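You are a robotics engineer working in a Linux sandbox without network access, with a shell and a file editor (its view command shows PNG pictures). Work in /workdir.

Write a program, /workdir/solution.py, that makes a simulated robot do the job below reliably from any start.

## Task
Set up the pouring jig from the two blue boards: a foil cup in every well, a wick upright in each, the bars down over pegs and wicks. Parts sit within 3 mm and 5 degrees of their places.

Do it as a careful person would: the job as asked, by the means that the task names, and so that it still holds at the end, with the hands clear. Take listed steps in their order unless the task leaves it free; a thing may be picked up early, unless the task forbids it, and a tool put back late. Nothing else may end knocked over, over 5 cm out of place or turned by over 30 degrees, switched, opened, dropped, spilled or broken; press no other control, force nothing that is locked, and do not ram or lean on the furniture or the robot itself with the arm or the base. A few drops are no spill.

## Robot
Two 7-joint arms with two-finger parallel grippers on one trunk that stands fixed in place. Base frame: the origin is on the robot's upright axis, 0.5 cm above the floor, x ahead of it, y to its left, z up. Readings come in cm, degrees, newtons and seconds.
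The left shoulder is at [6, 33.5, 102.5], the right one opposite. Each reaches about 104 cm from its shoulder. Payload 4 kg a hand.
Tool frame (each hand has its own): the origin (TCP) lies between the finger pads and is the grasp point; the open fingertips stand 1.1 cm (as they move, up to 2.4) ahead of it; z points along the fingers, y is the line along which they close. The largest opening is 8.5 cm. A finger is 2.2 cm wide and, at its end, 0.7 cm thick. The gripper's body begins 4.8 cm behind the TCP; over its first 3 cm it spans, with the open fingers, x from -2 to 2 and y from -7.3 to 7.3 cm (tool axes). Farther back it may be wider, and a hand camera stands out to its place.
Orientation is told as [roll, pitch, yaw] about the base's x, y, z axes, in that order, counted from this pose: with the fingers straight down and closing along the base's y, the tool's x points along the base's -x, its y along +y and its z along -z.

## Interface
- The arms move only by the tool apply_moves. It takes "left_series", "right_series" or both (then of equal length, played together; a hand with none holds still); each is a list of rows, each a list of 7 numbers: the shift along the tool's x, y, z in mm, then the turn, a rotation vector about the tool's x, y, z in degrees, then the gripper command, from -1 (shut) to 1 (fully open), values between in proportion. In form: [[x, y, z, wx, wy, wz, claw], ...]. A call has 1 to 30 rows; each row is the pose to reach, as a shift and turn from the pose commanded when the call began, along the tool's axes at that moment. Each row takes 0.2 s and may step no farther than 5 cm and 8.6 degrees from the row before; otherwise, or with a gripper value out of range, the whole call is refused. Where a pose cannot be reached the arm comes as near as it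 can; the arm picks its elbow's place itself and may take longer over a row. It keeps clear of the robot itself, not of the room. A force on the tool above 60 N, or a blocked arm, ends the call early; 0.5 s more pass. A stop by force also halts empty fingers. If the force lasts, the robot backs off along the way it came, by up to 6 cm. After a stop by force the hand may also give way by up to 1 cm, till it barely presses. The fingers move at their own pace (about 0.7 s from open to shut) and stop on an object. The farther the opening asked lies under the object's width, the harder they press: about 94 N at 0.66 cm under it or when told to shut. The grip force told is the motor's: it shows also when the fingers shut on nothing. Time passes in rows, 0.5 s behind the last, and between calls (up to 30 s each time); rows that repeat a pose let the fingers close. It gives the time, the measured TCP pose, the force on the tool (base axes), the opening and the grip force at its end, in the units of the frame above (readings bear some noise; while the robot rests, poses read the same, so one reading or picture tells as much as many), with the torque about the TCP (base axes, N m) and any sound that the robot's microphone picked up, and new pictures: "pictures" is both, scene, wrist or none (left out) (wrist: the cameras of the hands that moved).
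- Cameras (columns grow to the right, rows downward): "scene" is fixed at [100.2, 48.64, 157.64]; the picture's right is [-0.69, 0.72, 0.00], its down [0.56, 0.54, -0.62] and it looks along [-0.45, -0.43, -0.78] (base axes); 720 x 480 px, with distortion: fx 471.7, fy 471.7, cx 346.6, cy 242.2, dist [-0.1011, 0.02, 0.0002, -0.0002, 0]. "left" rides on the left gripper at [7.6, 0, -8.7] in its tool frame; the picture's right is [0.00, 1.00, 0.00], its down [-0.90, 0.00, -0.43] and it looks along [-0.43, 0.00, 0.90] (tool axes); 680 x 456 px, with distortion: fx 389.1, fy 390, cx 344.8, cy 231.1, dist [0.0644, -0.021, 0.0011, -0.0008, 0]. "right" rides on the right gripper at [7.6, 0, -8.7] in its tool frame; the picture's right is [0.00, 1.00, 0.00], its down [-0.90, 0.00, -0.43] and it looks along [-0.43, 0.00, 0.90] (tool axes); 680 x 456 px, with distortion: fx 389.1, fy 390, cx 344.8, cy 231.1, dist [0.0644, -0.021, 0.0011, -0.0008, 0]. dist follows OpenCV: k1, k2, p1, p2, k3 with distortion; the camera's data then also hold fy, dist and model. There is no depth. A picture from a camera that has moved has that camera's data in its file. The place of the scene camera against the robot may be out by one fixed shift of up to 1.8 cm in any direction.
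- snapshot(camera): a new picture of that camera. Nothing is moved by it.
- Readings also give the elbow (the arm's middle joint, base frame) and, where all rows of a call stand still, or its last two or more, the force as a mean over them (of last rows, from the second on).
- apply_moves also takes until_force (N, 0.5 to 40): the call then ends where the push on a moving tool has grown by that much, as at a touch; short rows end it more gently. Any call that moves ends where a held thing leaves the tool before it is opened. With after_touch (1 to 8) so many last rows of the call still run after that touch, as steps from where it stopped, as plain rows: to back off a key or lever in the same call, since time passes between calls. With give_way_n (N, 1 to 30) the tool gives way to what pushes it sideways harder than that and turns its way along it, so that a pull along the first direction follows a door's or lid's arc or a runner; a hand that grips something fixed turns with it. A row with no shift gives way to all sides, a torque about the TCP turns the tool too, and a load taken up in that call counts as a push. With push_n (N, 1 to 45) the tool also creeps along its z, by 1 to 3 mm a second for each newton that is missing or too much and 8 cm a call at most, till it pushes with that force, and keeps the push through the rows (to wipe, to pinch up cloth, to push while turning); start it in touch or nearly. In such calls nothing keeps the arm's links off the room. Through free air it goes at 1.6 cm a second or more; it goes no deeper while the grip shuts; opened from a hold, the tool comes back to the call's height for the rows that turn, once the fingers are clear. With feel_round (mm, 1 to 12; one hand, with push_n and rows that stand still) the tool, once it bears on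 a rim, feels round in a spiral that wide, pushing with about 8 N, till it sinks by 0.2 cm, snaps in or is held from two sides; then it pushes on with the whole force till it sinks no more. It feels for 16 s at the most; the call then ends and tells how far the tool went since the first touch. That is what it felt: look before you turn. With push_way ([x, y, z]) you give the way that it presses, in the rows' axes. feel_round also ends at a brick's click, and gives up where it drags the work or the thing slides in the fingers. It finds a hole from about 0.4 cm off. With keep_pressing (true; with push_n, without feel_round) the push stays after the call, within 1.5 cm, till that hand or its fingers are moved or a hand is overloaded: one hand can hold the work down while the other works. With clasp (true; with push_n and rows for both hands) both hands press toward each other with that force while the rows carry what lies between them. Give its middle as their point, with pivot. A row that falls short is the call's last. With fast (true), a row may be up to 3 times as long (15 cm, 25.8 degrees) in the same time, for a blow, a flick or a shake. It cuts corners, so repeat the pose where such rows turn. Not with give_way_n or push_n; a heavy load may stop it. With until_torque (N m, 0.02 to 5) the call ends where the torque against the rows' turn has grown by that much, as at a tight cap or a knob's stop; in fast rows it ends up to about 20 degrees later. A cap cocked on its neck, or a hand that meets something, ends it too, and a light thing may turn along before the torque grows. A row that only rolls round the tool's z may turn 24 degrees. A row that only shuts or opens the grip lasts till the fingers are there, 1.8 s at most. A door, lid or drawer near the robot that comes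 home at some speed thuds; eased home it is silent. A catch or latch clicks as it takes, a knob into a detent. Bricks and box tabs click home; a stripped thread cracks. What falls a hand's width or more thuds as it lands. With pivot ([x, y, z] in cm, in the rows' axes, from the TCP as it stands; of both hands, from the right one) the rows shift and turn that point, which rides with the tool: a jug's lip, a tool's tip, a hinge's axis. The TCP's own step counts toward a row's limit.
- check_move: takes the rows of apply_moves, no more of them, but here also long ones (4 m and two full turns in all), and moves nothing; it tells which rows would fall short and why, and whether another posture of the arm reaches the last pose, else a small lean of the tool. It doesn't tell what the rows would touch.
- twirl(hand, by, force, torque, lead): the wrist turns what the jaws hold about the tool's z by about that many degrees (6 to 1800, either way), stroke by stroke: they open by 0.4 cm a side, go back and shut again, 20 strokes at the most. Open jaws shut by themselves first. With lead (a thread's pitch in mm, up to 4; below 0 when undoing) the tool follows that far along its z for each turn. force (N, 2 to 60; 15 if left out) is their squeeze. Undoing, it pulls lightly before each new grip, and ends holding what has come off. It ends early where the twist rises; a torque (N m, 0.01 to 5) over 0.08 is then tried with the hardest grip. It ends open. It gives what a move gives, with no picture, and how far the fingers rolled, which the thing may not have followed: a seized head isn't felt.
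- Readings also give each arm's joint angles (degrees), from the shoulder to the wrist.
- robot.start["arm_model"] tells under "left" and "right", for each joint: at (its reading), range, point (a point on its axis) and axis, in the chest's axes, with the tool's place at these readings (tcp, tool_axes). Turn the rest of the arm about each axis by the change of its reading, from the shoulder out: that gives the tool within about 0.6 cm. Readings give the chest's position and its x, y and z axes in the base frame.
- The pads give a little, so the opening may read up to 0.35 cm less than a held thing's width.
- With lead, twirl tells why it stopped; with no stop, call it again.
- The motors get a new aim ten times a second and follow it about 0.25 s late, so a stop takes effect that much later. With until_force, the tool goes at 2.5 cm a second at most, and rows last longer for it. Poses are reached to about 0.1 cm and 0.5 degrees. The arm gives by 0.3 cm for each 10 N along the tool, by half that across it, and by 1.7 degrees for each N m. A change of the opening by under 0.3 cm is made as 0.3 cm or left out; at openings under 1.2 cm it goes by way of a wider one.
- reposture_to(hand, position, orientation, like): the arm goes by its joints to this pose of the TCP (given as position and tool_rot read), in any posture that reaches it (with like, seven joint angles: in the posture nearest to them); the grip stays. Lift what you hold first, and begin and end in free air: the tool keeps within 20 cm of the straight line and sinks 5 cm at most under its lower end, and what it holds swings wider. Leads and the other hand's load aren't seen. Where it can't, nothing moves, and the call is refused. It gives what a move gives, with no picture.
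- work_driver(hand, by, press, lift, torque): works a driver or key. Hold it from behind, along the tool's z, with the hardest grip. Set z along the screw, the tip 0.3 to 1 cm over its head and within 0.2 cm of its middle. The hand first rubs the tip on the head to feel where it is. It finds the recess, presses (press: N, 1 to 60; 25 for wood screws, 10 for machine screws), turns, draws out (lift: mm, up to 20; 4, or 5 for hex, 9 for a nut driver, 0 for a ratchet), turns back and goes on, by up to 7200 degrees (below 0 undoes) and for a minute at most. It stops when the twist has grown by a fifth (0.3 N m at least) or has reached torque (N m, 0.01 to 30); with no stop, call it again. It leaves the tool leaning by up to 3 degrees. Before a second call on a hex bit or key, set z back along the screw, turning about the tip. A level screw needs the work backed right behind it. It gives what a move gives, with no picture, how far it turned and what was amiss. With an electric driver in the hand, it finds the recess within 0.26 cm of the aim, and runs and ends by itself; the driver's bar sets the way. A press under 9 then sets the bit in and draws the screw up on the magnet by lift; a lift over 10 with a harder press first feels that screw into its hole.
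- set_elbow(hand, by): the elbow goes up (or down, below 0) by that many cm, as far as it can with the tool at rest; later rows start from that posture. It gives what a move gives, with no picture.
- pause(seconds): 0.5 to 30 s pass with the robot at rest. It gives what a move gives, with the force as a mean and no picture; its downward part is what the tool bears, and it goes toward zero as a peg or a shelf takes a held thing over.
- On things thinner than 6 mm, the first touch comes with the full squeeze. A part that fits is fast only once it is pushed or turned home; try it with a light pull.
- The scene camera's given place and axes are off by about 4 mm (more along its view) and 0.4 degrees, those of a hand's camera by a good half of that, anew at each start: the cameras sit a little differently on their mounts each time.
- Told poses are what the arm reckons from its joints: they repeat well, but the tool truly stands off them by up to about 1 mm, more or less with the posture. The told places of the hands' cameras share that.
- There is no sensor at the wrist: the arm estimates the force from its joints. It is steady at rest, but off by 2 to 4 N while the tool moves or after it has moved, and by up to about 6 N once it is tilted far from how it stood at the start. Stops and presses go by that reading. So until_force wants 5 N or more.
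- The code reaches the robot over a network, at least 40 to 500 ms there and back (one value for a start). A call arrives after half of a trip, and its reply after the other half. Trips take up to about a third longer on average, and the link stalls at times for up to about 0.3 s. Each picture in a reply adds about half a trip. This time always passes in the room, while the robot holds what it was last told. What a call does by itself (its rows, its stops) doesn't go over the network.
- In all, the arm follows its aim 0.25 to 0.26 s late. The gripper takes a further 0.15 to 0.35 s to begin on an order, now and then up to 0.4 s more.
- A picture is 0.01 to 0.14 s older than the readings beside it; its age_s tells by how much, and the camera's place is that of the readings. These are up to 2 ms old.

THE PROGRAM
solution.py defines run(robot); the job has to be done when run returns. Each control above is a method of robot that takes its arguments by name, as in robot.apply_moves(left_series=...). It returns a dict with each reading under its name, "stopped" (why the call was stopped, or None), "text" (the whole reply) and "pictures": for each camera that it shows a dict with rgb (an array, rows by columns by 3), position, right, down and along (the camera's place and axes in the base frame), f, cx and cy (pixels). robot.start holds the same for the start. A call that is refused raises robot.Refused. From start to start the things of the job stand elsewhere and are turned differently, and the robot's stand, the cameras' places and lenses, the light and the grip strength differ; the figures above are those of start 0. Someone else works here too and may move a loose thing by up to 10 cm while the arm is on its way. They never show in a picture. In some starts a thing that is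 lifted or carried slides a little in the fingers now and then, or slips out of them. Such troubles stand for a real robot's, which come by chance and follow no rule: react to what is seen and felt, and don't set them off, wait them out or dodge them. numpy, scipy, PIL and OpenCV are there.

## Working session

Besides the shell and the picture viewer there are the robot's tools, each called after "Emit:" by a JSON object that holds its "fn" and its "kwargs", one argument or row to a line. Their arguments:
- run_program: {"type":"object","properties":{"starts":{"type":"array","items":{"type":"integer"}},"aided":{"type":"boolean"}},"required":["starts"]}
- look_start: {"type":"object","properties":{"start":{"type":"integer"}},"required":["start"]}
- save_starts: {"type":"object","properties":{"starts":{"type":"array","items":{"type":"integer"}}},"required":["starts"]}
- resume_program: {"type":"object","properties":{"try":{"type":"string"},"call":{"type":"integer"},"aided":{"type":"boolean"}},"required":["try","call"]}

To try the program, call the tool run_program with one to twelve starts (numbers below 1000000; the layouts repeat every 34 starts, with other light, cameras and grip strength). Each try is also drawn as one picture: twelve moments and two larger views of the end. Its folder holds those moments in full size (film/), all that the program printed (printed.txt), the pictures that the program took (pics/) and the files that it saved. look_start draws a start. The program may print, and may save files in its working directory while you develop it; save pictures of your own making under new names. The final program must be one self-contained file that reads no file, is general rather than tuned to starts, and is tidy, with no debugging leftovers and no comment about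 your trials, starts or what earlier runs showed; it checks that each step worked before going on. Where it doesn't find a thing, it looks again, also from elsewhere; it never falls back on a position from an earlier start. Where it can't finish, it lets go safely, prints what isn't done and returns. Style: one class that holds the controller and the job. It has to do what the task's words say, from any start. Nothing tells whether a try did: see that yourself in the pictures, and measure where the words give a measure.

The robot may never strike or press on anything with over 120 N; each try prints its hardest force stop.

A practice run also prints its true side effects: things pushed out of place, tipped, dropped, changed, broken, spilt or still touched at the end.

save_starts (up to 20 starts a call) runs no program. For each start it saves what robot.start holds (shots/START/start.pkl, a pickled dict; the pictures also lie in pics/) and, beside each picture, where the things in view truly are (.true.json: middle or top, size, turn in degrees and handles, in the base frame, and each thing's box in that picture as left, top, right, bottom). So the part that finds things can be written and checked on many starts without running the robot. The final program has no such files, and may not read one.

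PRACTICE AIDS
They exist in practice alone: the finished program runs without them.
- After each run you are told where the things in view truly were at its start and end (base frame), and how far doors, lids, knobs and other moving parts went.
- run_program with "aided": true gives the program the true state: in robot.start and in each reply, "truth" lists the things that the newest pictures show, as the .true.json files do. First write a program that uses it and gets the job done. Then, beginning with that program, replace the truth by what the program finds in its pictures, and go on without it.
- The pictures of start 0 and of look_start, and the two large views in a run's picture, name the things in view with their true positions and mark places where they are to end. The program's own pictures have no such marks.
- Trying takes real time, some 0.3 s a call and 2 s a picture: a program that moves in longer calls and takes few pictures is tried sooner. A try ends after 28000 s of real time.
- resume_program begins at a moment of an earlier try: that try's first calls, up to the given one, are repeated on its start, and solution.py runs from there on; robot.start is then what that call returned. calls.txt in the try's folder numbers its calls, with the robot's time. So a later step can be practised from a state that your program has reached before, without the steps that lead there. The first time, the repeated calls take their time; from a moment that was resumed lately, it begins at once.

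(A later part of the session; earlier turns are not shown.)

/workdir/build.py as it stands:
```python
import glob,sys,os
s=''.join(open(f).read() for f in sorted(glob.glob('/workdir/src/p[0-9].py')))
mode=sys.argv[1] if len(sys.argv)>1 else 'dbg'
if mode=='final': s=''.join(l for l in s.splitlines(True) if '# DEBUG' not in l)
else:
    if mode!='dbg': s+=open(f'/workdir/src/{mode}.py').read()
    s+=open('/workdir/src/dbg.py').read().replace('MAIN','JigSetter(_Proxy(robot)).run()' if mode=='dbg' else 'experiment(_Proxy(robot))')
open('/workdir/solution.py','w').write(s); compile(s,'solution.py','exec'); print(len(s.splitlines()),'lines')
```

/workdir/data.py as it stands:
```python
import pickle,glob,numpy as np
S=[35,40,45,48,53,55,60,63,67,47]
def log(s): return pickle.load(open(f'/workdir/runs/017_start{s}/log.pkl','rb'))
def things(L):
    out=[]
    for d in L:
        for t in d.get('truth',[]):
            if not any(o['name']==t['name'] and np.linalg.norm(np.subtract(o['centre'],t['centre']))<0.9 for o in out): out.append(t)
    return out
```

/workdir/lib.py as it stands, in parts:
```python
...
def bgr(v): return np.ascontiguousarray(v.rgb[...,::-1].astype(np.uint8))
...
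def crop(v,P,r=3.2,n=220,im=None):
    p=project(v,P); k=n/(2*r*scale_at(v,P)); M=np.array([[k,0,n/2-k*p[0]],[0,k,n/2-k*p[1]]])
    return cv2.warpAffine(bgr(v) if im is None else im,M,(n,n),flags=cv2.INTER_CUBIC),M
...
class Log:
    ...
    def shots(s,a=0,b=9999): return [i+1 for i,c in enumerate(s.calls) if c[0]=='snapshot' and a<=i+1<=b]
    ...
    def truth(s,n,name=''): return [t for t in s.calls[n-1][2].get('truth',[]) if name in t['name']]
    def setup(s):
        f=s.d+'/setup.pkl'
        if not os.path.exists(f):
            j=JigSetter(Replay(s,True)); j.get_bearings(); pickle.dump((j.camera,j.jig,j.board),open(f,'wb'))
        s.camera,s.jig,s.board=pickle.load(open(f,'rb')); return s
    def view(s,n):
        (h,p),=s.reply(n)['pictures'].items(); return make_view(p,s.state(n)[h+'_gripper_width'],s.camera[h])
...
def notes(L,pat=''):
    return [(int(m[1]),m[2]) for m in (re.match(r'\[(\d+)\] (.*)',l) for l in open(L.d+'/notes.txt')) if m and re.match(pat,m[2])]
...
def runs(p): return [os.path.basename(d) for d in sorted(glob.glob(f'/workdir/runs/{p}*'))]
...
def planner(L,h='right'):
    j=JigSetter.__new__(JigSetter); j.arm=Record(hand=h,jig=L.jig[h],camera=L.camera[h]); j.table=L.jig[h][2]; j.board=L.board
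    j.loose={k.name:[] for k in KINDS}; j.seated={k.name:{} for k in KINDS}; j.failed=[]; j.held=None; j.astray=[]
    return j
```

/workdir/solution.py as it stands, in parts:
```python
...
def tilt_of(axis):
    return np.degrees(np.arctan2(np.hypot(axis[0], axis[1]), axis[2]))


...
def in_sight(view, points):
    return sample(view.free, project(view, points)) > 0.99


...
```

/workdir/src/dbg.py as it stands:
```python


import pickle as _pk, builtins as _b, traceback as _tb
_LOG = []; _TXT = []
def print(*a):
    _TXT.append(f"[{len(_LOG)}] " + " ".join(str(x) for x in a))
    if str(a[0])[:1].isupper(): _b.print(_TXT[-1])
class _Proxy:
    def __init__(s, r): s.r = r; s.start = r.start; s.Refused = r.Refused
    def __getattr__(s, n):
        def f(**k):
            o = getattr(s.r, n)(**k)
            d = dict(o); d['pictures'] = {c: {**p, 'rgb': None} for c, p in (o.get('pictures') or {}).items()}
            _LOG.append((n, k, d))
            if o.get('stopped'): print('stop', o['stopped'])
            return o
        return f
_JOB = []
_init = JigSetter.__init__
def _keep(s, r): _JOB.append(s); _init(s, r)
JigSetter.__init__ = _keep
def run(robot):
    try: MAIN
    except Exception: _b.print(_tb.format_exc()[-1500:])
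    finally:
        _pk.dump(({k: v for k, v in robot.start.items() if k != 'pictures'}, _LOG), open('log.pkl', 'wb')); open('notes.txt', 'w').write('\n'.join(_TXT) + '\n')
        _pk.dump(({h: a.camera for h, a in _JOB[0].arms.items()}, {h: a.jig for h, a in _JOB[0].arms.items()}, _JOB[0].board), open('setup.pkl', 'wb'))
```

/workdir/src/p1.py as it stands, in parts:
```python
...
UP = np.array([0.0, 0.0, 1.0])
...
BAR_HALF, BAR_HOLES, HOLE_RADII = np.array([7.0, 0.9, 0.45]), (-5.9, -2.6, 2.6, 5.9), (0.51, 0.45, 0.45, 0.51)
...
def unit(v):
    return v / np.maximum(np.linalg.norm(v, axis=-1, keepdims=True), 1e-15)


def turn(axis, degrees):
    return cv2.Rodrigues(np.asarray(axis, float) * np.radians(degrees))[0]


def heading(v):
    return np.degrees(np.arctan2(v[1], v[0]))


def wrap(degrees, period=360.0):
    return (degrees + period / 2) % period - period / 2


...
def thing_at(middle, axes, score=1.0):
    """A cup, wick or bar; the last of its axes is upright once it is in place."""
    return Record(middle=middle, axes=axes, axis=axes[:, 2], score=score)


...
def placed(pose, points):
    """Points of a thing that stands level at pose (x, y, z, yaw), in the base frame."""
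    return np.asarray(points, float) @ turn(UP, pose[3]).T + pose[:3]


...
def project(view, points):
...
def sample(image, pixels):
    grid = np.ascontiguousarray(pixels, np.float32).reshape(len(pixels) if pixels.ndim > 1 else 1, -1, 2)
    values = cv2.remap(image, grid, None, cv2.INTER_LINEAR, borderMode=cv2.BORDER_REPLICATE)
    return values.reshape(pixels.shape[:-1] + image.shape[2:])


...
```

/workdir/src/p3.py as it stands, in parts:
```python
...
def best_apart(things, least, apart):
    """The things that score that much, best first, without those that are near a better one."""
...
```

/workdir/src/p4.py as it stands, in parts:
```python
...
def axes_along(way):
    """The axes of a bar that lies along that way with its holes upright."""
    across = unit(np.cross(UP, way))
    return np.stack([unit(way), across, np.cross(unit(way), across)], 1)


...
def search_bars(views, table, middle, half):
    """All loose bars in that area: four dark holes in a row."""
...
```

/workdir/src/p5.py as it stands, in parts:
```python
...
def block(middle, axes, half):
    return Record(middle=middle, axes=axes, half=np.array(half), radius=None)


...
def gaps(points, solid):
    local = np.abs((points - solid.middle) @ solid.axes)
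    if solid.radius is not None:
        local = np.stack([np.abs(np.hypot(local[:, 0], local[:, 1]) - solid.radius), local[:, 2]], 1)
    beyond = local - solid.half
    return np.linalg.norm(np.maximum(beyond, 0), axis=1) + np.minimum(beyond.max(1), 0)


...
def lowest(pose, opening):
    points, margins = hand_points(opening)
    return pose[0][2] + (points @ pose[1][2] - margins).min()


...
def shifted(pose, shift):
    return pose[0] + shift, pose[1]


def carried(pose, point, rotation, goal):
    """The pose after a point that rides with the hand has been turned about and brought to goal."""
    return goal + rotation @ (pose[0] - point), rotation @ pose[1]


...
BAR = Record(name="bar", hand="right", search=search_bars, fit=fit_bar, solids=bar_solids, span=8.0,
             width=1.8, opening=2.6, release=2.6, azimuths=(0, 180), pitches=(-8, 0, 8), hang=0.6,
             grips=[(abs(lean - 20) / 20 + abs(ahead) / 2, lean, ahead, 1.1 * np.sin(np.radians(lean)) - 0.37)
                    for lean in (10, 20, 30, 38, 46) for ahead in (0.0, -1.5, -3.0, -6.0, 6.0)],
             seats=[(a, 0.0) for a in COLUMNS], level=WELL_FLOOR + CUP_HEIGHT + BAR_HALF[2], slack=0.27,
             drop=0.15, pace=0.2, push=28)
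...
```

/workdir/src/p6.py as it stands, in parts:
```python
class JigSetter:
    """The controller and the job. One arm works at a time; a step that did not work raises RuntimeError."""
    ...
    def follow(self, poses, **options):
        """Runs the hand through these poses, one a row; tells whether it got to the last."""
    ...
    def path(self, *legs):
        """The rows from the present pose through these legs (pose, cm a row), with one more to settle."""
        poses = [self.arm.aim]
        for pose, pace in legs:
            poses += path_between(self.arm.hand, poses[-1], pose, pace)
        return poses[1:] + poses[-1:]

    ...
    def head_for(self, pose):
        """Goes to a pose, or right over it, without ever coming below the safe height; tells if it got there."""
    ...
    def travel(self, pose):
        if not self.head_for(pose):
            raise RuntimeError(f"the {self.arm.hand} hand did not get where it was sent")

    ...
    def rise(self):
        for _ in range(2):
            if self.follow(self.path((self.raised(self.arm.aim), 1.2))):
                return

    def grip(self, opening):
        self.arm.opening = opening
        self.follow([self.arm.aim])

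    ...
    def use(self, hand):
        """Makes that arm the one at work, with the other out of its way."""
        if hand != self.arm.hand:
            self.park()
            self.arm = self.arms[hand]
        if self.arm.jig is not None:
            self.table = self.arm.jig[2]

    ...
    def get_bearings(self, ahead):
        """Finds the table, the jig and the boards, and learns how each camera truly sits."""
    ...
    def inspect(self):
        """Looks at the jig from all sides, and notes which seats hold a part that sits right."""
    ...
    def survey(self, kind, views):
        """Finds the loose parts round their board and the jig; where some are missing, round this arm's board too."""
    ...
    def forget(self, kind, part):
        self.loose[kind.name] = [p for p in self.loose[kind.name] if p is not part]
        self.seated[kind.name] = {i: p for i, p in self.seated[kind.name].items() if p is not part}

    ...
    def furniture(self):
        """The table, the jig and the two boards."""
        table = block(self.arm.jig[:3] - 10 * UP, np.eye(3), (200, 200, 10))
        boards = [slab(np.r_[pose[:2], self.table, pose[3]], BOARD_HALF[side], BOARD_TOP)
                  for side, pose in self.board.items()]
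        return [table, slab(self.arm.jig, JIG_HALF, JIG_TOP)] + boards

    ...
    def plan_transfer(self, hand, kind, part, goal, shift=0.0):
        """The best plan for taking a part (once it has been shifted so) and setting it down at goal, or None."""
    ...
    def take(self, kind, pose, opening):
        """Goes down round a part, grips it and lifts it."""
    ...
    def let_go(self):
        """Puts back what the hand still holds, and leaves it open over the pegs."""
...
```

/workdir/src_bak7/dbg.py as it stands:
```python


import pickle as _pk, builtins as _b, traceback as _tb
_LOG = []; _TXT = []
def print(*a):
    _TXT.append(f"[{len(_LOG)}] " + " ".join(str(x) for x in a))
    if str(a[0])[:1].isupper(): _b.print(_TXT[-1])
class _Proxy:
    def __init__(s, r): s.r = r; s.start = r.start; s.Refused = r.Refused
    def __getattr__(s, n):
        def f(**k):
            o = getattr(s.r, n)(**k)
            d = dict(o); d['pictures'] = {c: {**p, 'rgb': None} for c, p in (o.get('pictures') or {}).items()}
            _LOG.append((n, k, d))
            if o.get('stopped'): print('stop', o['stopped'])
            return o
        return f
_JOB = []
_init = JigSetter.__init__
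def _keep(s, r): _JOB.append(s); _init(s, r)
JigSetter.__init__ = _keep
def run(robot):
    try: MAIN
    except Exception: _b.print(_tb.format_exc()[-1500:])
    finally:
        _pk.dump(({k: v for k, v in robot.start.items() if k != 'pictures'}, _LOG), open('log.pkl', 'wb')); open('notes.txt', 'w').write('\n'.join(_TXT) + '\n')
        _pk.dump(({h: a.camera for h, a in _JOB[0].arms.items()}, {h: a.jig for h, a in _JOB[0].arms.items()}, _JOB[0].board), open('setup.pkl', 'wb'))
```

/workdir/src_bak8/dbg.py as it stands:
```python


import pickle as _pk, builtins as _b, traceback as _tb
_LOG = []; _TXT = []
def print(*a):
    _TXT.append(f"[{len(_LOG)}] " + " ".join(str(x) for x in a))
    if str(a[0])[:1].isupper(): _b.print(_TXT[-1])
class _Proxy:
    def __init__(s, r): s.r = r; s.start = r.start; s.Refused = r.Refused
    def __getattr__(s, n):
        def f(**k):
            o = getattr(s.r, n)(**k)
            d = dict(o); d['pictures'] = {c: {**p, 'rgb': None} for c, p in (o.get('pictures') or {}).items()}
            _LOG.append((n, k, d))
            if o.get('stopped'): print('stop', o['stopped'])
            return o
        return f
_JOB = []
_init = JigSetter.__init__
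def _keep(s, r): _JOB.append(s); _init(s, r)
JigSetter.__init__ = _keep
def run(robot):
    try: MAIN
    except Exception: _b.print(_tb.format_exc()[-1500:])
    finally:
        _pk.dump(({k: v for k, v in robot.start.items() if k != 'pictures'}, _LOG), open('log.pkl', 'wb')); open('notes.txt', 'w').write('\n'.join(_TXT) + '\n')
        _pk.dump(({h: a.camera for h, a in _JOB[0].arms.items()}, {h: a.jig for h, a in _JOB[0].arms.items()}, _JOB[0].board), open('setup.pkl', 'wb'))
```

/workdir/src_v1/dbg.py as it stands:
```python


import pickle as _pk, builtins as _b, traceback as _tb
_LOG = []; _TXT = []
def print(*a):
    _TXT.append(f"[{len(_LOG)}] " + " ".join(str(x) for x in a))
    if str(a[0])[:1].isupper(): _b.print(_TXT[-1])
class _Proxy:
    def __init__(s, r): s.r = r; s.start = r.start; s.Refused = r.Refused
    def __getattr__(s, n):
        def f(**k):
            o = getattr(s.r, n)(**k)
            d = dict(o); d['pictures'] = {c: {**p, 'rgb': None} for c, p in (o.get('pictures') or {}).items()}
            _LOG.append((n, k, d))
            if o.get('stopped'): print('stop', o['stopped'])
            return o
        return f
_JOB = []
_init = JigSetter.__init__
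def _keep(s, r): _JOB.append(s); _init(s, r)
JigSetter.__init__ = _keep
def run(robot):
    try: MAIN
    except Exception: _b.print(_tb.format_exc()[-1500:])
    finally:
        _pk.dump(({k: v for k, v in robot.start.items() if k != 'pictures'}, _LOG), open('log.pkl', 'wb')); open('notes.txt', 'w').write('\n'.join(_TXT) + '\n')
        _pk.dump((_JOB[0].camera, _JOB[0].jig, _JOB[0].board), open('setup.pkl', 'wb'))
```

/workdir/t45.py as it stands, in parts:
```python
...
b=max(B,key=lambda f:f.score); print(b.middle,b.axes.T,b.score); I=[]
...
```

```bash
cd /workdir && cat > src/x7.py <<'E'

def experiment(robot):
    j = JigSetter(robot); rng = np.random.default_rng(int(abs(robot.start["chest position"][2]) * 1000 + robot.start["left_position"][0] * 100))
    for a in (62, 70, 54):
        with suppress(RuntimeError):
            if not j.board: j.get_bearings(a)
    j.use("right"); j.survey(BAR, j.inspect())
    bars = sorted(j.loose["bar"], key=lambda b: -b.middle[1])
    for k, bar in enumerate(bars):
        try:
            plan = j.plan_transfer("right", BAR, bar, bar)
            j.travel(plan.take); j.take(BAR, plan.take, plan.opening); j.forget(BAR, bar)
            jig, board = j.arm.jig, j.board["right"]
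            if k < 2:
                ends = sorted([placed(jig, [s * (12.5 + rng.uniform(0.0, 0.7)), rng.uniform(-4, 4), 3.5]) for s in (-1, 1)], key=lambda p: p[1])
                pose = carried(plan.take, bar.middle, turn(UP, wrap(jig[3] + 90 - heading(bar.axes[:, 0]), 180) + rng.uniform(-3, 3)), ends[k])
                j.travel(pose)
            else:
                way = bar.axes[:, 0] * np.sign(bar.axes[0, 0])
                goal = np.array([board[0] + rng.uniform(-3, 3), board[1] + (6 if k == 2 else -5), j.table + 3])
                pose = carried(plan.take, bar.middle, turn(UP, rng.uniform(-35, 0)) @ turn(way, 72), goal)
                j.head_for(pose)
                j.follow(j.path((shifted(pose, UP * (j.table + 2.2 - lowest(pose, 3.0))), 0.6)), until_force=10)
            j.held = None; j.grip(3.5 if k < 2 else 3.2)
            if k >= 2: j.follow(j.path((shifted(j.arm.aim, -4 * j.arm.aim[1][:, 2]), 4.5)))
            j.rise()
        except RuntimeError as e:
            print("X", e); j.let_go()
    j.lacks = lambda kind: True
    print("mark"); j.survey(BAR, j.inspect())
E
python3 build.py x7
```

```text
1705 lines
```

Emit:
{"fn": "run_program", "kwargs": {
  "starts": [1,3,4,17,24,35],
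  "aided": true
}}

```text
start 1: the program ran to its end; ended at 269 s after 159 calls; force stops 0; side effects: none; picture: runs/043_start1/film.png
truly, at the start (base frame, cm): pouring jig middle [67.0, 17.8, 78.6], turned -84.0 degrees; pleated foil cup middle [50.8, 53.2, 77.2], turned 169.0 degrees; pleated foil cup middle [74.0, 34.9, 77.1], turned 114.0 degrees; pleated foil cup middle [55.0, 33.7, 77.5], turned 2.0 degrees; pleated foil cup middle [61.0, 54.3, 77.3], turned 170.0 degrees; pleated foil cup middle [57.5, 43.8, 77.5], turned -144.0 degrees; pleated foil cup middle [65.5, 35.0, 77.5], turned 111.0 degrees; pleated foil cup middle [80.0, 49.1, 76.7], turned 2.0 degrees; pleated foil cup middle [69.0, 55.1, 77.4], turned -106.0 degrees; long straight wick middle [63.5, 0.6, 78.4], turned 5.0 degrees; long straight wick middle [71.3, -25.3, 77.6], turned -109.0 degrees; long straight wick middle [60.3, -10.0, 78.4], turned -16.0 degrees; long straight wick middle [72.7, 4.8, 77.3], turned -174.0 degrees; long straight wick middle [67.6, -26.0, 77.6], turned 51.0 degrees; long straight wick middle [64.4, -26.3, 77.6], turned -120.0 degrees; long straight wick middle [74.7, -3.9, 78.4], turned 107.0 degrees
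truly, at the end (base frame, cm): pouring jig middle [67.0, 17.8, 78.6], turned -84.0 degrees; pleated foil cup middle [50.8, 53.2, 77.2], turned 169.0 degrees; pleated foil cup middle [74.0, 34.9, 77.1], turned 114.0 degrees; pleated foil cup middle [55.0, 33.7, 77.5], turned 2.0 degrees; pleated foil cup middle [61.0, 54.3, 77.3], turned 170.0 degrees; pleated foil cup middle [57.5, 43.8, 77.5], turned -144.0 degrees; pleated foil cup middle [65.5, 35.0, 77.5], turned 111.0 degrees; pleated foil cup middle [80.0, 49.1, 76.7], turned 2.0 degrees; pleated foil cup middle [69.0, 55.1, 77.4], turned -106.0 degrees; long straight wick middle [65.1, -5.6, 77.0], turned 8.0 degrees; long straight wick middle [71.3, -25.3, 77.6], turned -109.0 degrees; long straight wick middle [60.3, -10.0, 78.4], turned -16.0 degrees; long straight wick middle [74.9, -13.2, 77.4], turned -119.0 degrees; long straight wick middle [67.6, -26.0, 77.6], turned 51.0 degrees; long straight wick middle [64.4, -26.3, 77.6], turned -120.0 degrees; long straight wick middle [83.2, -4.9, 76.2], turned -24.0 degrees
[89] X the right hand did not get where it was sent

start 3: the program ran to its end; ended at 319 s after 164 calls; force stops 0; side effects: none; picture: runs/043_start3/film.png
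truly, at the start (base frame, cm): pouring jig middle [63.4, 16.6, 78.9], turned -86.0 degrees; pleated foil cup middle [50.3, 51.6, 77.8], turned 21.0 degrees; pleated foil cup middle [53.9, 43.6, 77.8], turned -60.0 degrees; pleated foil cup middle [57.9, 35.0, 77.8], turned -148.0 degrees; pleated foil cup middle [59.6, 51.1, 77.8], turned -14.0 degrees; pleated foil cup middle [60.4, 44.4, 77.8], turned 9.0 degrees; pleated foil cup middle [68.5, 35.9, 77.8], turned 106.0 degrees; pleated foil cup middle [66.6, 48.6, 77.8], turned 55.0 degrees; pleated foil cup middle [67.4, 41.8, 77.8], turned 78.0 degrees; long straight wick middle [72.0, -6.1, 78.7], turned 99.0 degrees; long straight wick middle [58.0, -2.1, 78.7], turned 132.0 degrees; long straight wick middle [73.2, -2.4, 77.9], turned -141.0 degrees; long straight wick middle [61.8, 1.0, 77.9], turned -102.0 degrees; long straight wick middle [54.0, -8.1, 77.9], turned -14.0 degrees; long straight wick middle [54.1, -13.4, 77.9], turned -63.0 degrees; long straight wick middle [67.7, -7.5, 78.7], turned 176.0 degrees
truly, at the end (base frame, cm): pouring jig middle [63.4, 16.6, 78.9], turned -86.0 degrees; pleated foil cup middle [50.3, 51.6, 77.8], turned 21.0 degrees; pleated foil cup middle [53.9, 43.6, 77.8], turned -60.0 degrees; pleated foil cup middle [57.9, 35.0, 77.8], turned -148.0 degrees; pleated foil cup middle [59.6, 51.1, 77.8], turned -14.0 degrees; pleated foil cup middle [60.4, 44.4, 77.8], turned 9.0 degrees; pleated foil cup middle [68.5, 35.9, 77.8], turned 106.0 degrees; pleated foil cup middle [66.6, 48.6, 77.8], turned 55.0 degrees; pleated foil cup middle [67.4, 41.8, 77.8], turned 78.0 degrees; long straight wick middle [72.0, -6.1, 78.7], turned 99.0 degrees; long straight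 wick middle [58.0, 3.1, 76.5], turned -79.0 degrees; long straight wick middle [62.1, -0.5, 77.2], turned -163.0 degrees; long straight wick middle [54.0, -8.1, 77.9], turned -14.0 degrees; long straight wick middle [54.1, -13.4, 77.9], turned -63.0 degrees; long straight wick middle [67.7, -7.5, 78.7], turned 176.0 degrees; long straight wick middle [54.3, 2.1, 77.9], turned 55.0 degrees
[89] X the right hand did not get where it was sent

start 4: the program ran to its end; ended at 269 s after 164 calls; force stops 0; side effects: none; picture: runs/043_start4/film.png
truly, at the start (base frame, cm): pouring jig middle [66.3, 0.2, 78.6], turned -91.0 degrees; pleated foil cup middle [56.5, 33.0, 77.5], turned -91.0 degrees; pleated foil cup middle [56.3, 26.2, 77.5], turned -68.0 degrees; pleated foil cup middle [54.4, 17.0, 77.5], turned 28.0 degrees; pleated foil cup middle [63.1, 32.9, 77.5], turned -22.0 degrees; pleated foil cup middle [62.9, 26.1, 77.5], turned 1.0 degrees; pleated foil cup middle [62.8, 19.3, 77.5], turned 24.0 degrees; pleated foil cup middle [69.6, 29.3, 77.5], turned 47.0 degrees; pleated foil cup middle [70.3, 17.4, 77.5], turned -39.0 degrees; long straight wick middle [72.7, -17.5, 78.4], turned -156.0 degrees; long straight wick middle [70.2, -44.0, 77.6], turned 44.0 degrees; long straight wick middle [75.3, -26.0, 76.2], turned -119.0 degrees; long straight wick middle [67.6, -17.1, 78.4], turned 178.0 degrees; long straight wick middle [58.5, -25.9, 78.4], turned -65.0 degrees; long straight wick middle [56.0, -17.6, 78.4], turned 145.0 degrees; long straight wick middle [59.0, -15.2, 77.6], turned 119.0 degrees
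truly, at the end (base frame, cm): pouring jig middle [66.3, 0.2, 78.6], turned -91.0 degrees; pleated foil cup middle [56.5, 33.0, 77.5], turned -91.0 degrees; pleated foil cup middle [56.3, 26.2, 77.5], turned -68.0 degrees; pleated foil cup middle [54.4, 17.0, 77.5], turned 28.0 degrees; pleated foil cup middle [63.1, 32.9, 77.5], turned -22.0 degrees; pleated foil cup middle [62.9, 26.1, 77.5], turned 1.0 degrees; pleated foil cup middle [62.8, 19.3, 77.5], turned 24.0 degrees; pleated foil cup middle [69.6, 29.3, 77.5], turned 47.0 degrees; pleated foil cup middle [70.3, 17.4, 77.5], turned -39.0 degrees; long straight wick middle [72.7, -17.5, 78.4], turned -156.0 degrees; long straight wick middle [70.2, -44.0, 77.6], turned 44.0 degrees; long straight wick middle [75.3, -26.0, 76.2], turned -119.0 degrees; long straight wick middle [67.6, -17.1, 78.4], turned 178.0 degrees; long straight wick middle [58.5, -25.9, 78.4], turned -65.0 degrees; long straight wick middle [56.0, -17.6, 78.4], turned 145.0 degrees; long straight wick middle [59.0, -15.2, 77.6], turned 119.0 degrees
[89] X the right hand did not get where it was sent

start 17: the program ran to its end; ended at 280 s after 160 calls; force stops 0; side effects: none; picture: runs/043_start17/film.png
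truly, at the start (base frame, cm): pouring jig middle [72.1, 7.6, 78.2], turned -87.0 degrees; pleated foil cup middle [60.2, 41.3, 77.1], turned -88.0 degrees; pleated foil cup middle [60.4, 34.5, 77.1], turned -65.0 degrees; pleated foil cup middle [60.6, 27.7, 77.1], turned -42.0 degrees; pleated foil cup middle [65.7, 43.8, 77.1], turned -6.0 degrees; pleated foil cup middle [67.0, 34.7, 77.1], turned 4.0 degrees; pleated foil cup middle [67.2, 27.9, 77.1], turned 27.0 degrees; pleated foil cup middle [73.5, 38.3, 77.1], turned 50.0 degrees; pleated foil cup middle [74.6, 27.3, 77.1], turned -71.0 degrees; long straight wick middle [81.3, -15.8, 77.2], turned 117.0 degrees; long straight wick middle [79.7, -11.5, 78.0], turned 32.0 degrees; long straight wick middle [74.7, -18.7, 78.0], turned -25.0 degrees; long straight wick middle [66.2, -7.0, 75.9], turned 5.0 degrees; long straight wick middle [78.3, -36.0, 77.2], turned -54.0 degrees; long straight wick middle [61.6, -11.9, 77.2], turned 44.0 degrees; long straight wick middle [63.1, -35.1, 77.2], turned 164.0 degrees
truly, at the end (base frame, cm): pouring jig middle [72.1, 7.6, 78.2], turned -87.0 degrees; pleated foil cup middle [60.2, 41.3, 77.1], turned -88.0 degrees; pleated foil cup middle [60.4, 34.5, 77.1], turned -65.0 degrees; pleated foil cup middle [60.6, 27.7, 77.1], turned -42.0 degrees; pleated foil cup middle [65.7, 43.8, 77.1], turned -6.0 degrees; pleated foil cup middle [67.0, 34.7, 77.1], turned 4.0 degrees; pleated foil cup middle [67.2, 27.9, 77.1], turned 27.0 degrees; pleated foil cup middle [73.5, 38.3, 77.1], turned 50.0 degrees; pleated foil cup middle [74.6, 27.3, 77.1], turned -71.0 degrees; long straight wick middle [81.3, -15.8, 77.2], turned 117.0 degrees; long straight wick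 middle [79.7, -11.5, 78.0], turned 32.0 degrees; long straight wick middle [74.5, -18.9, 78.0], turned -49.0 degrees; long straight wick middle [66.2, -7.0, 75.9], turned 5.0 degrees; long straight wick middle [78.3, -36.0, 77.2], turned -54.0 degrees; long straight wick middle [61.6, -11.9, 77.2], turned 44.0 degrees; long straight wick middle [63.1, -35.1, 77.2], turned 164.0 degrees
[89] X the right hand did not get where it was sent

start 24: the program ran to its end; ended at 278 s after 158 calls; force stops 0; side effects: none; picture: runs/043_start24/film.png
truly, at the start (base frame, cm): pouring jig middle [71.0, 12.5, 77.8], turned -91.0 degrees; pleated foil cup middle [60.5, 48.3, 76.7], turned 152.0 degrees; pleated foil cup middle [60.9, 40.0, 76.7], turned -61.0 degrees; pleated foil cup middle [62.9, 32.4, 76.7], turned -41.0 degrees; pleated foil cup middle [68.9, 46.3, 76.7], turned -18.0 degrees; pleated foil cup middle [69.2, 39.5, 76.7], turned 5.0 degrees; pleated foil cup middle [69.5, 32.7, 76.7], turned 28.0 degrees; pleated foil cup middle [77.5, 49.8, 76.7], turned 67.0 degrees; pleated foil cup middle [77.3, 30.6, 76.7], turned -77.0 degrees; long straight wick middle [73.6, -13.5, 77.6], turned 72.0 degrees; long straight wick middle [68.2, -7.7, 77.6], turned 76.0 degrees; long straight wick middle [59.4, -15.5, 76.8], turned -28.0 degrees; long straight wick middle [59.3, -6.0, 76.8], turned 35.0 degrees; long straight wick middle [70.4, -33.1, 75.5], turned 156.0 degrees; long straight wick middle [74.1, -7.1, 77.6], turned 56.0 degrees; long straight wick middle [76.1, -31.1, 76.8], turned 97.0 degrees
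truly, at the end (base frame, cm): pouring jig middle [71.0, 12.5, 77.8], turned -91.0 degrees; pleated foil cup middle [60.5, 48.3, 76.7], turned 152.0 degrees; pleated foil cup middle [60.9, 40.0, 76.7], turned -61.0 degrees; pleated foil cup middle [62.9, 32.4, 76.7], turned -41.0 degrees; pleated foil cup middle [68.9, 46.3, 76.7], turned -18.0 degrees; pleated foil cup middle [69.2, 39.5, 76.7], turned 5.0 degrees; pleated foil cup middle [69.5, 32.7, 76.7], turned 28.0 degrees; pleated foil cup middle [77.5, 49.8, 76.7], turned 67.0 degrees; pleated foil cup middle [77.3, 30.6, 76.7], turned -77.0 degrees; long straight wick middle [71.4, -14.3, 76.8], turned -134.0 degrees; long straight wick middle [68.2, -7.7, 77.6], turned 76.0 degrees; long straight wick middle [59.4, -15.5, 76.8], turned -28.0 degrees; long straight wick middle [59.3, -6.0, 76.8], turned 35.0 degrees; long straight wick middle [70.4, -33.1, 75.5], turned 156.0 degrees; long straight wick middle [74.1, -7.1, 77.6], turned 56.0 degrees; long straight wick middle [76.1, -31.1, 76.8], turned 97.0 degrees
[92] X the right hand did not get where it was sent

start 35: the program ran to its end; ended at 294 s after 159 calls; force stops 0; side effects: none; picture: runs/043_start35/film.png
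truly, at the start (base frame, cm): pouring jig middle [67.0, 17.7, 78.6], turned -84.0 degrees; pleated foil cup middle [50.8, 53.2, 77.2], turned 169.0 degrees; pleated foil cup middle [74.0, 34.9, 77.1], turned 114.0 degrees; pleated foil cup middle [55.1, 33.7, 77.5], turned 2.0 degrees; pleated foil cup middle [61.0, 54.3, 77.3], turned 170.0 degrees; pleated foil cup middle [57.5, 43.8, 77.5], turned -144.0 degrees; pleated foil cup middle [65.5, 35.0, 77.5], turned 111.0 degrees; pleated foil cup middle [80.1, 49.1, 76.7], turned 2.0 degrees; pleated foil cup middle [69.0, 55.1, 77.4], turned -106.0 degrees; long straight wick middle [63.5, 0.6, 78.4], turned 5.0 degrees; long straight wick middle [60.3, -10.1, 78.4], turned -16.0 degrees; long straight wick middle [72.7, 4.7, 77.3], turned -174.0 degrees; long straight wick middle [67.6, -26.1, 77.6], turned 51.0 degrees; long straight wick middle [64.4, -26.4, 77.6], turned -120.0 degrees; long straight wick middle [74.7, -4.0, 78.4], turned 107.0 degrees; long straight wick middle [69.0, 0.9, 78.4], turned 121.0 degrees
truly, at the end (base frame, cm): pouring jig middle [67.0, 17.7, 78.6], turned -84.0 degrees; pleated foil cup middle [50.8, 53.2, 77.2], turned 169.0 degrees; pleated foil cup middle [74.0, 34.9, 77.1], turned 114.0 degrees; pleated foil cup middle [55.1, 33.7, 77.5], turned 2.0 degrees; pleated foil cup middle [61.0, 54.3, 77.3], turned 170.0 degrees; pleated foil cup middle [57.5, 43.8, 77.5], turned -144.0 degrees; pleated foil cup middle [65.5, 35.0, 77.5], turned 111.0 degrees; pleated foil cup middle [80.1, 49.1, 76.7], turned 2.0 degrees; pleated foil cup middle [69.0, 55.1, 77.4], turned -106.0 degrees; long straight wick middle [58.3, 12.6, 76.2], turned -87.0 degrees; long straight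 wick middle [71.3, -25.4, 77.6], turned -109.0 degrees; long straight wick middle [60.3, -10.1, 78.4], turned -16.0 degrees; long straight wick middle [77.5, 2.4, 76.2], turned -120.0 degrees; long straight wick middle [67.6, -26.1, 77.6], turned 51.0 degrees; long straight wick middle [64.4, -26.4, 77.6], turned -120.0 degrees; long straight wick middle [74.7, -4.0, 78.4], turned 107.0 degrees
[89] X the right hand did not get where it was sent
```

```bash
cd /workdir && cp final_v1.py solution.py && cat > t60.py <<'E'
from lib import *
I=[]
for r in runs('043'):
    L=Log(r).setup(); m=notes(L,'mark')[0][0]; S=L.shots(m+1); T={}
    for n in S:
        for t in L.truth(n,'bar'): T[tuple(np.round(t['centre'],1))]=t
    print(r,len(S),L.jig['right'],[(np.array(k),t['tilt'],t['yaw']) for k,t in T.items()]); print('   ',notes(L,'survey')[-1][1])
    v=L.view(S[-15]); w=L.view(S[-10]); I.append(np.hstack([cv2.resize(bgr(x),(340,228),interpolation=cv2.INTER_AREA) for x in (v,w)]))
cv2.imwrite('v.png',np.vstack([np.hstack(I[i:i+2]) for i in (0,2,4)]))
E
python3 t60.py
```

```text
043_start1 20 [ 67.01  17.71  75.85 -83.72] []
    survey bar [([70.9, -2.3, 77.2], 1, 0.93), ([68.3, -16.1, 78.8], 0, 0.89), ([67.6, 2.3, 76.3], 1, 0.88), ([69.3, -15.6, 77.9], 0, 0.8)]
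043_start17 20 [ 72.08   7.59  75.47 -87.23] []
    survey bar [([73.9, -20.6, 77.4], 5, 0.92), ([71.6, -15.4, 76.8], 1, 0.91), ([72.3, -25.6, 77.5], 0, 0.91), ([69.0, -6.6, 76.3], 2, 0.81)]
043_start24 20 [ 70.92  12.47  75.08 -91.25] []
    survey bar [([70.3, -1.7, 75.5], 1, 0.88), ([72.7, -23.5, 77.6], 9, 0.84), ([68.6, -20.4, 77.1], 0, 0.81)]
043_start3 20 [ 63.41  16.51  76.12 -85.64] []
    survey bar [([60.6, -16.4, 79.1], 0, 0.93), ([65.9, -2.5, 77.4], 0, 0.88), ([62.7, -0.5, 77.8], 9, 0.84)]
043_start35 20 [ 66.92  17.73  75.86 -83.63] [(array([67.5,  2.2, 76.7]), 150, 7.0), (array([ 69.2, -15.7,  77.9]), 0, 4.0)]
    survey bar [([69.8, -5.2, 77.1], 0, 0.95), ([67.5, -13.2, 77.9], 0, 0.92), ([69.1, -15.7, 77.9], 0, 0.9)]
043_start4 20 [ 66.25   0.19  75.94 -91.02] []
    survey bar [([66.6, -19.6, 77.1], 0, 0.92), ([69.0, -14.7, 76.4], 1, 0.92), ([64.1, -32.9, 78.0], 0, 0.79), ([66.1, -35.1, 78.6], 11, 0.79)]
```

View /workdir/v.png

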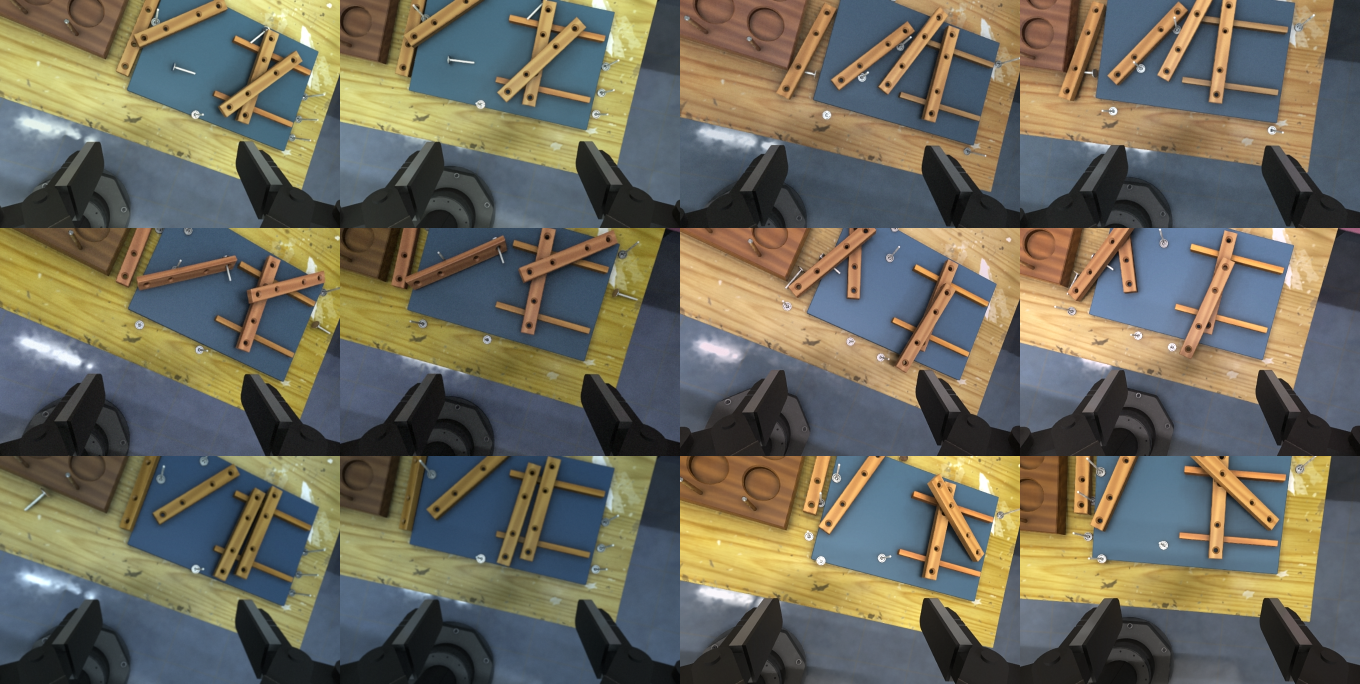

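```bash
cd /workdir && cat > src/x8.py <<'E'

def experiment(robot):
    j = JigSetter(robot)
    for a in (62, 54, 70):
        with suppress(RuntimeError):
            if not j.board: j.get_bearings(a)
    j.use("right")
    j.lacks = lambda kind: True
    print("mark"); j.survey(BAR, j.inspect())
E
python3 build.py x8
```

```text
1684 lines
```

Emit:
{"fn": "resume_program", "kwargs": {
  "try": "042_start266",
  "call": 826,
  "aided": true
}}

```text
start 266: the program ran to its end; ended at 1414 s after 82 calls; force stops 0; side effects: none; picture: runs/044_start266/film.png
truly, at the start (base frame, cm): pouring jig middle [58.5, 11.7, 79.0], turned -86.0 degrees; pleated foil cup middle [45.4, 45.1, 77.8], turned -53.0 degrees; pleated foil cup middle [48.0, 37.6, 77.8], turned -60.0 degrees; pleated foil cup middle [48.8, 30.9, 77.8], turned -37.0 degrees; pleated foil cup middle [58.8, 49.7, 77.6], turned -115.0 degrees; pleated foil cup middle [54.5, 38.4, 77.8], turned 9.0 degrees; pleated foil cup middle [65.7, 30.0, 77.7], turned 103.0 degrees; pleated foil cup middle [64.5, 42.6, 77.6], turned 93.0 degrees; pleated foil cup middle [58.3, 31.0, 77.8], turned 6.0 degrees; long straight wick middle [47.4, -7.9, 76.6], turned 103.0 degrees; long straight wick middle [67.6, -3.0, 78.0], turned 118.0 degrees; long straight wick middle [51.1, -12.1, 78.8], turned -151.0 degrees; long straight wick middle [60.4, -4.8, 78.8], turned 109.0 degrees; long straight wick middle [55.2, -3.5, 78.0], turned 128.0 degrees; long straight wick middle [49.3, -18.0, 78.0], turned 42.0 degrees; long straight wick middle [53.9, -11.1, 78.8], turned 16.0 degrees
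truly, at the end (base frame, cm): pouring jig middle [51.7, 10.9, 79.0], turned -85.0 degrees; pleated foil cup middle [49.8, 2.0, 78.4], turned -118.0 degrees; pleated foil cup middle [55.1, 2.4, 78.4], turned 4.0 degrees; pleated foil cup middle [54.6, 8.2, 78.4], turned 38.0 degrees; pleated foil cup middle [53.6, 19.7, 78.4], turned -120.0 degrees; pleated foil cup middle [54.2, 13.9, 78.4], turned -37.0 degrees; pleated foil cup middle [48.9, 13.5, 78.4], turned -40.0 degrees; pleated foil cup middle [48.3, 19.3, 78.4], turned -57.0 degrees; pleated foil cup middle [49.3, 7.7, 78.4], turned -180.0 degrees; long straight wick middle [55.0, 2.4, 79.6], turned -157.0 degrees; long straight wick middle [48.3, 19.3, 79.6], turned 137.0 degrees; long straight wick middle [54.5, 8.2, 79.6], turned -146.0 degrees; long straight wick middle [54.0, 13.9, 79.6], turned -104.0 degrees; long straight wick middle [48.9, 13.5, 79.6], turned 124.0 degrees; long straight wick middle [49.8, 2.0, 79.6], turned 134.0 degrees; long straight wick middle [49.3, 7.8, 79.6], turned 91.0 degrees
```

```bash
cd /workdir && cp final_v1.py solution.py && cat > e3.py <<'E'
from lib import *
def case(r):
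    L=Log(r).setup()
    if r[:3] in('032','033'): S=L.shots(1,{'032':134,'033':130}[r[:3]])[-11:]
    else: S=L.shots(notes(L,'mark')[0][0]+1)
    return L,[L.view(n) for n in S]
CASES=['044_start266','043_start24','043_start35','032_start185','033_start190','043_start1','043_start3','043_start4','043_start17']
E
cat > t61.py <<'E'
from e3 import *
I=[]
for r,p in (('044_start266',(52.5,-3.2,1)),('043_start24',(65.5,-9.5,1.8)),('043_start35',(67.5,2.2,1))):
    L,V=case(r); P=np.array(p)+[0,0,L.jig['right'][2]]
    W=[v for v in V if in_sight(v,P+np.array([[3,0,0],[0,0,0],[-3,0,0]])).all()]; print(r,len(W),L.jig['right'],L.board['right'],[round(tilt_of(v.eye-P)) for v in W])
    row=[crop(v,P,8,270)[0] for v in [W[int(i)] for i in np.linspace(0,len(W)-1,5)]]; I.append(np.hstack(row))
cv2.imwrite('v.png',np.vstack(I))
E
python3 t61.py
```

```text
044_start266 6 [ 51.58  10.89  76.17 -85.04] [ 59.   -17.6   76.18 -85.5 ] [13, 47, 31, 25, 10, 10]
043_start24 8 [ 70.92  12.47  75.08 -91.25] [ 68.6  -17.    75.15 -91.5 ] [19, 11, 40, 23, 28, 22, 17, 40]
043_start35 8 [ 66.92  17.73  75.86 -83.63] [ 68.6  -11.6   75.89 -84.  ] [24, 5, 26, 44, 47, 34, 23, 4]
```

View /workdir/v.png

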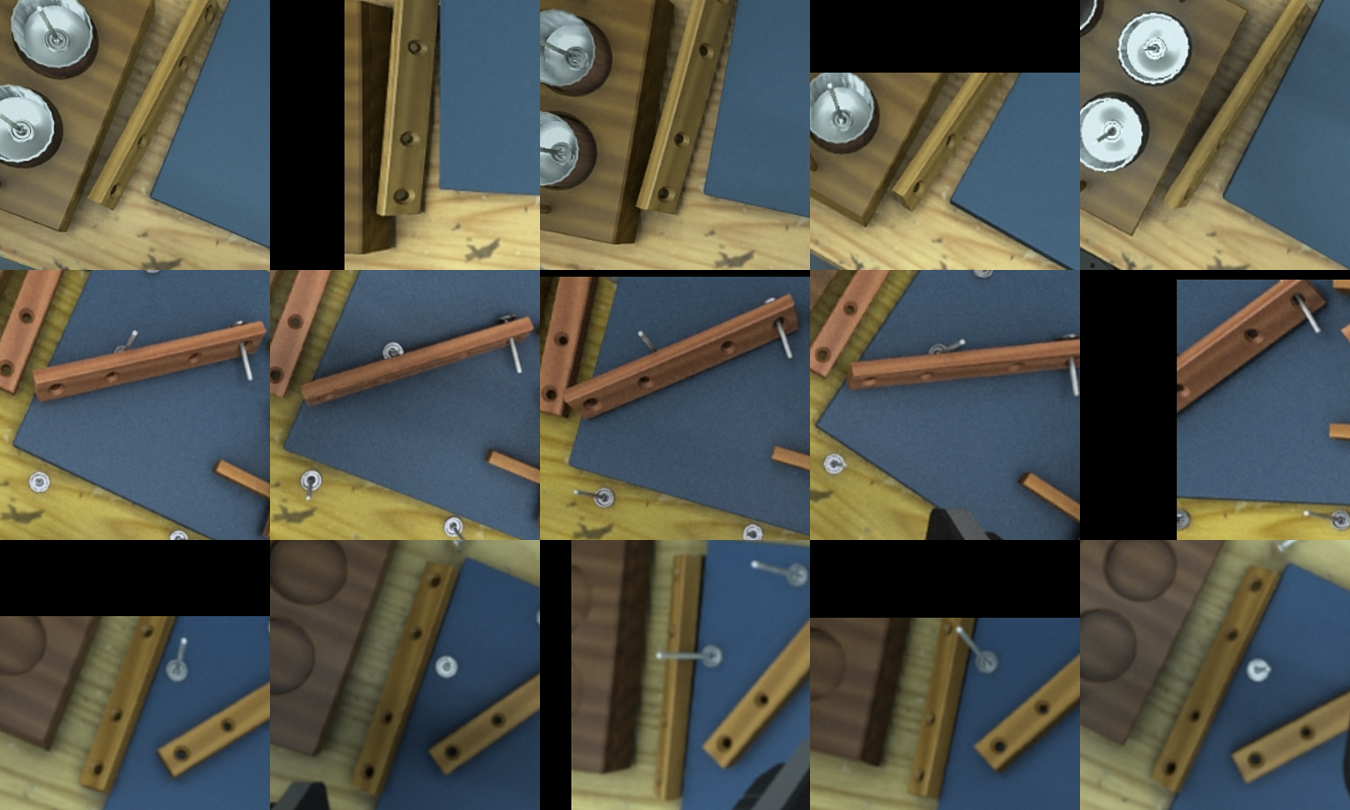

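```bash
cd /workdir && cat > n4.py <<'E'
def outline_scores(views, middles, axes):
    """For bars at these poses, how much of their outline parts one even colour from what is round it."""
    along = np.r_[np.linspace(-6.4, 6.4, 12), np.linspace(-6.4, 6.4, 12), [-6.5, 6.5] * 3]
    side = np.r_[[1] * 12, [-1] * 12, np.repeat([-0.3, 0.0, 0.3], 2)][:, None]
    scores, seen = 0.0, 0.0
    for view in views:
        outward = unit(np.cross([1, 0, 0], np.einsum("ni,nij->nj", view.eye - middles, axes)))[:, None]
        corner = np.sign(outward) * BAR_HALF
        inner = along[:, None] * [1, 0, 0] + side * (corner - 0.12 * outward)
        outer = (inner + 0.24 * side * outward) * np.where(np.abs(side) < 1, [1.2, 1, 1], 1)
        inner, outer = (project(view, middles[:, None] + points @ axes.swapaxes(1, 2)) for points in (inner, outer))
        free = sample(view.free, inner) * sample(view.free, outer)
        free *= free.mean(1, keepdims=True) > 0.4
        wood, beside = sample(view.log, inner), sample(view.log, outer)
        odd = wood - (wood * free[..., None]).sum(1, keepdims=True) / (free.sum(1) + 1e-6)[:, None, None]
        even = np.linalg.norm(odd - 0.75 * odd.mean(2, keepdims=True), axis=2) < 0.25
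        scores += np.minimum(np.linalg.norm(wood - beside, axis=2) / 0.25, 1) * even * free
        seen += free
    return (scores / np.maximum(seen, 2)).mean(1)


def bars_along_lines(view, table):
    """Poses (middle, roll, pitch, yaw) of bars on edge that would account for the straight lines in a view."""
    grey = np.clip(90 * (view.log[..., 0] - 2.7), 0, 255).astype(np.uint8)
    lines = cv2.createLineSegmentDetector().detect(grey)[0]
    lens = np.array([[view.focal[0], 0, view.middle[0]], [0, view.focal[1], view.middle[1]], [0, 0, 1]])
    rays = cv2.undistortPoints(lines.reshape(-1, 1, 2), lens, np.array(view.dist)).reshape(-1, 2, 2) @ view.axes[:, :2].T + view.axes[:, 2]
    poses = []
    for top in table + np.array([1.8, 2.6, 3.2, 3.7]):
        for one, other in view.eye + rays * (top - view.eye[2]) / rays[..., 2:]:
            if 3.5 < np.linalg.norm(other - one) < 15:
                spare = 7 - np.linalg.norm(other - one) / 2
                poses += [[*(one + other) / 2 + axes_along(other - one) @ [x, y, -0.9], 90, 0, heading(other - one)]
                          for x, y in product((-spare, 0, spare), (-0.45, 0.45))]
    return np.reshape(poses, (-1, 6))


def search_fallen(views, table, allowed):
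    def axes_of(poses):
        return Rotation.from_euler("xyz", poses[..., 3:], degrees=True).as_matrix()

    def scores_of(poses):
        return outline_scores(views, poses[:, :3], axes_of(poses)) * allowed(poses[:, :3], axes_of(poses))
    poses = np.concatenate([bars_along_lines(view, table) for view in views])
    poses = poses[allowed(poses[:, :3], axes_of(poses))]
    print(len(poses))
    guesses = [Record(middle=pose[:3], pose=pose, score=score) for pose, score in zip(poses, scores_of(poses))]
    steps, bars = np.random.default_rng(0).normal(size=(6, 150, 6)) * [0.6, 0.15, 0.2, 25, 1.2, 0.8], []
    for guess in best_apart(guesses, 0.45, 1.0)[:12]:
        pose = guess.pose
        for step, size in zip(steps, (1, 1, 0.7, 0.5, 0.4, 0.3)):
            poses = np.r_[[pose], pose + size * np.c_[step[:, :3] @ turn(UP, pose[5]).T, step[:, 3:]]]
            scores = scores_of(poses)
            pose = poses[scores.argmax()]
        bars.append(Record(**vars(thing_at(pose[:3], axes_of(pose), scores.max())), pose=pose, first=guess.score))
    return best_apart(bars, 0.0, 1.0)
E
cat > t62.py <<'E'
from e3 import *
from multiprocessing import Pool
exec(open('n4.py').read())
def one(r):
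    L,V=case(r); j=planner(L); t=time.time()
    known=search_bars(V,j.table,(j.arm.jig+j.board['right'])/2,(20,36)); F=j.furniture()
    def allowed(m,a):
        P=(m[:,None]+a[:,None,:,0]*np.array([-5,0,5])[:,None]).reshape(-1,3)
        room=np.array([gaps(P,s).reshape(-1,3).min(1) for s in F])
        ok=(room.min(0)>0.25)&(room[1:].min(0)<8)
        for b in known: ok&=gaps(m,block(b.middle,b.axes,BAR_HALF))>0.3
        return ok
    B=search_fallen(V,j.table,allowed)
    return r+f' {len(known)} {time.time()-t:.0f}s\n'+'\n'.join(f'   {b.pose-[0,0,j.table,0,0,0]} {b.first:.2f} {b.score:.2f}' for b in B[:3])
cv2.setNumThreads(1)
print(*Pool().map(one,CASES),sep='\n')
E
nproc; timeout 560 python3 t62.py
```

```text
2
10176
10534
10746
10978
10373
5743
5611
10293
10227
044_start266 3 12s
   [ 54.64  -3.41   1.03 106.7    0.06 179.59] 0.72 0.93
   [51.47 18.13  3.03 90.32  0.79  4.6 ] 0.77 0.82
   [ 74.95 -10.33   0.59  90.76  -2.65 -85.81] 0.76 0.81
043_start24 3 9s
   [ 68.21  -9.3    1.75 102.14  -1.77 128.51] 0.89 0.98
   [  70.     -1.95    1.25   37.95    1.11 -178.08] 0.70 0.90
   [  70.5    -3.08    1.55   80.32    0.71 -178.73] 0.67 0.82
043_start35 3 10s
   [  67.45    2.32    0.57   44.96    1.57 -173.95] 0.74 0.97
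   [  67.35    1.69    1.72   93.48    0.94 -173.62] 0.70 0.88
   [ 84.31  -4.67   0.89 108.45   2.65 -82.19] 0.79 0.86
032_start185 3 7s
   [57.26 11.75  3.05 70.92 -0.2   5.67] 0.81 0.91
   [56.37 11.16  2.94 92.34 -0.59  4.93] 0.66 0.83
   [ 58.1   -2.29   2.13 106.1    1.9    5.75] 0.68 0.83
033_start190 3 7s
   [ 65.37  15.38   2.93  51.36   1.69 178.84] 0.70 0.98
   [ 64.64  -6.26   1.86  91.52  -0.62 177.84] 0.80 0.89
   [ 62.95  -6.04   1.55 101.01   1.23  -1.24] 0.78 0.86
043_start1 4 10s
   [ 70.81  -2.3    2.07 129.75   2.26 -36.57] 0.76 0.87
   [ 84.15  -2.83   1.2  105.51   1.98 -83.86] 0.72 0.86
   [67.22  2.44  1.19 10.13 -1.49  4.37] 0.72 0.83
043_start3 3 8s
   [ 79.58  -4.59   1.87 105.97   1.3  -87.71] 0.78 0.85
   [ 79.84  -4.4    0.86 100.87  -0.83 -85.61] 0.74 0.84
   [79.81 -5.93  1.03 76.7  -0.53 93.86] 0.76 0.82
043_start4 4 13s
   [ 66.75 -13.     1.39 122.35  -0.15 178.68] 0.71 0.88
   [ 66.32 -19.46   1.96 127.36   1.36 -21.69] 0.68 0.87
   [ 80.7  -23.68   0.99 109.34   0.99 -90.33] 0.70 0.82
043_start17 4 13s
   [ 69.89  -6.83   1.54  52.23   0.64 171.05] 0.66 0.82
   [ 88.2  -15.94   0.52  90.55   2.13 -85.  ] 0.67 0.81
   [ 87.8  -15.35   1.56 111.59   4.86 -85.6 ] 0.66 0.80
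```

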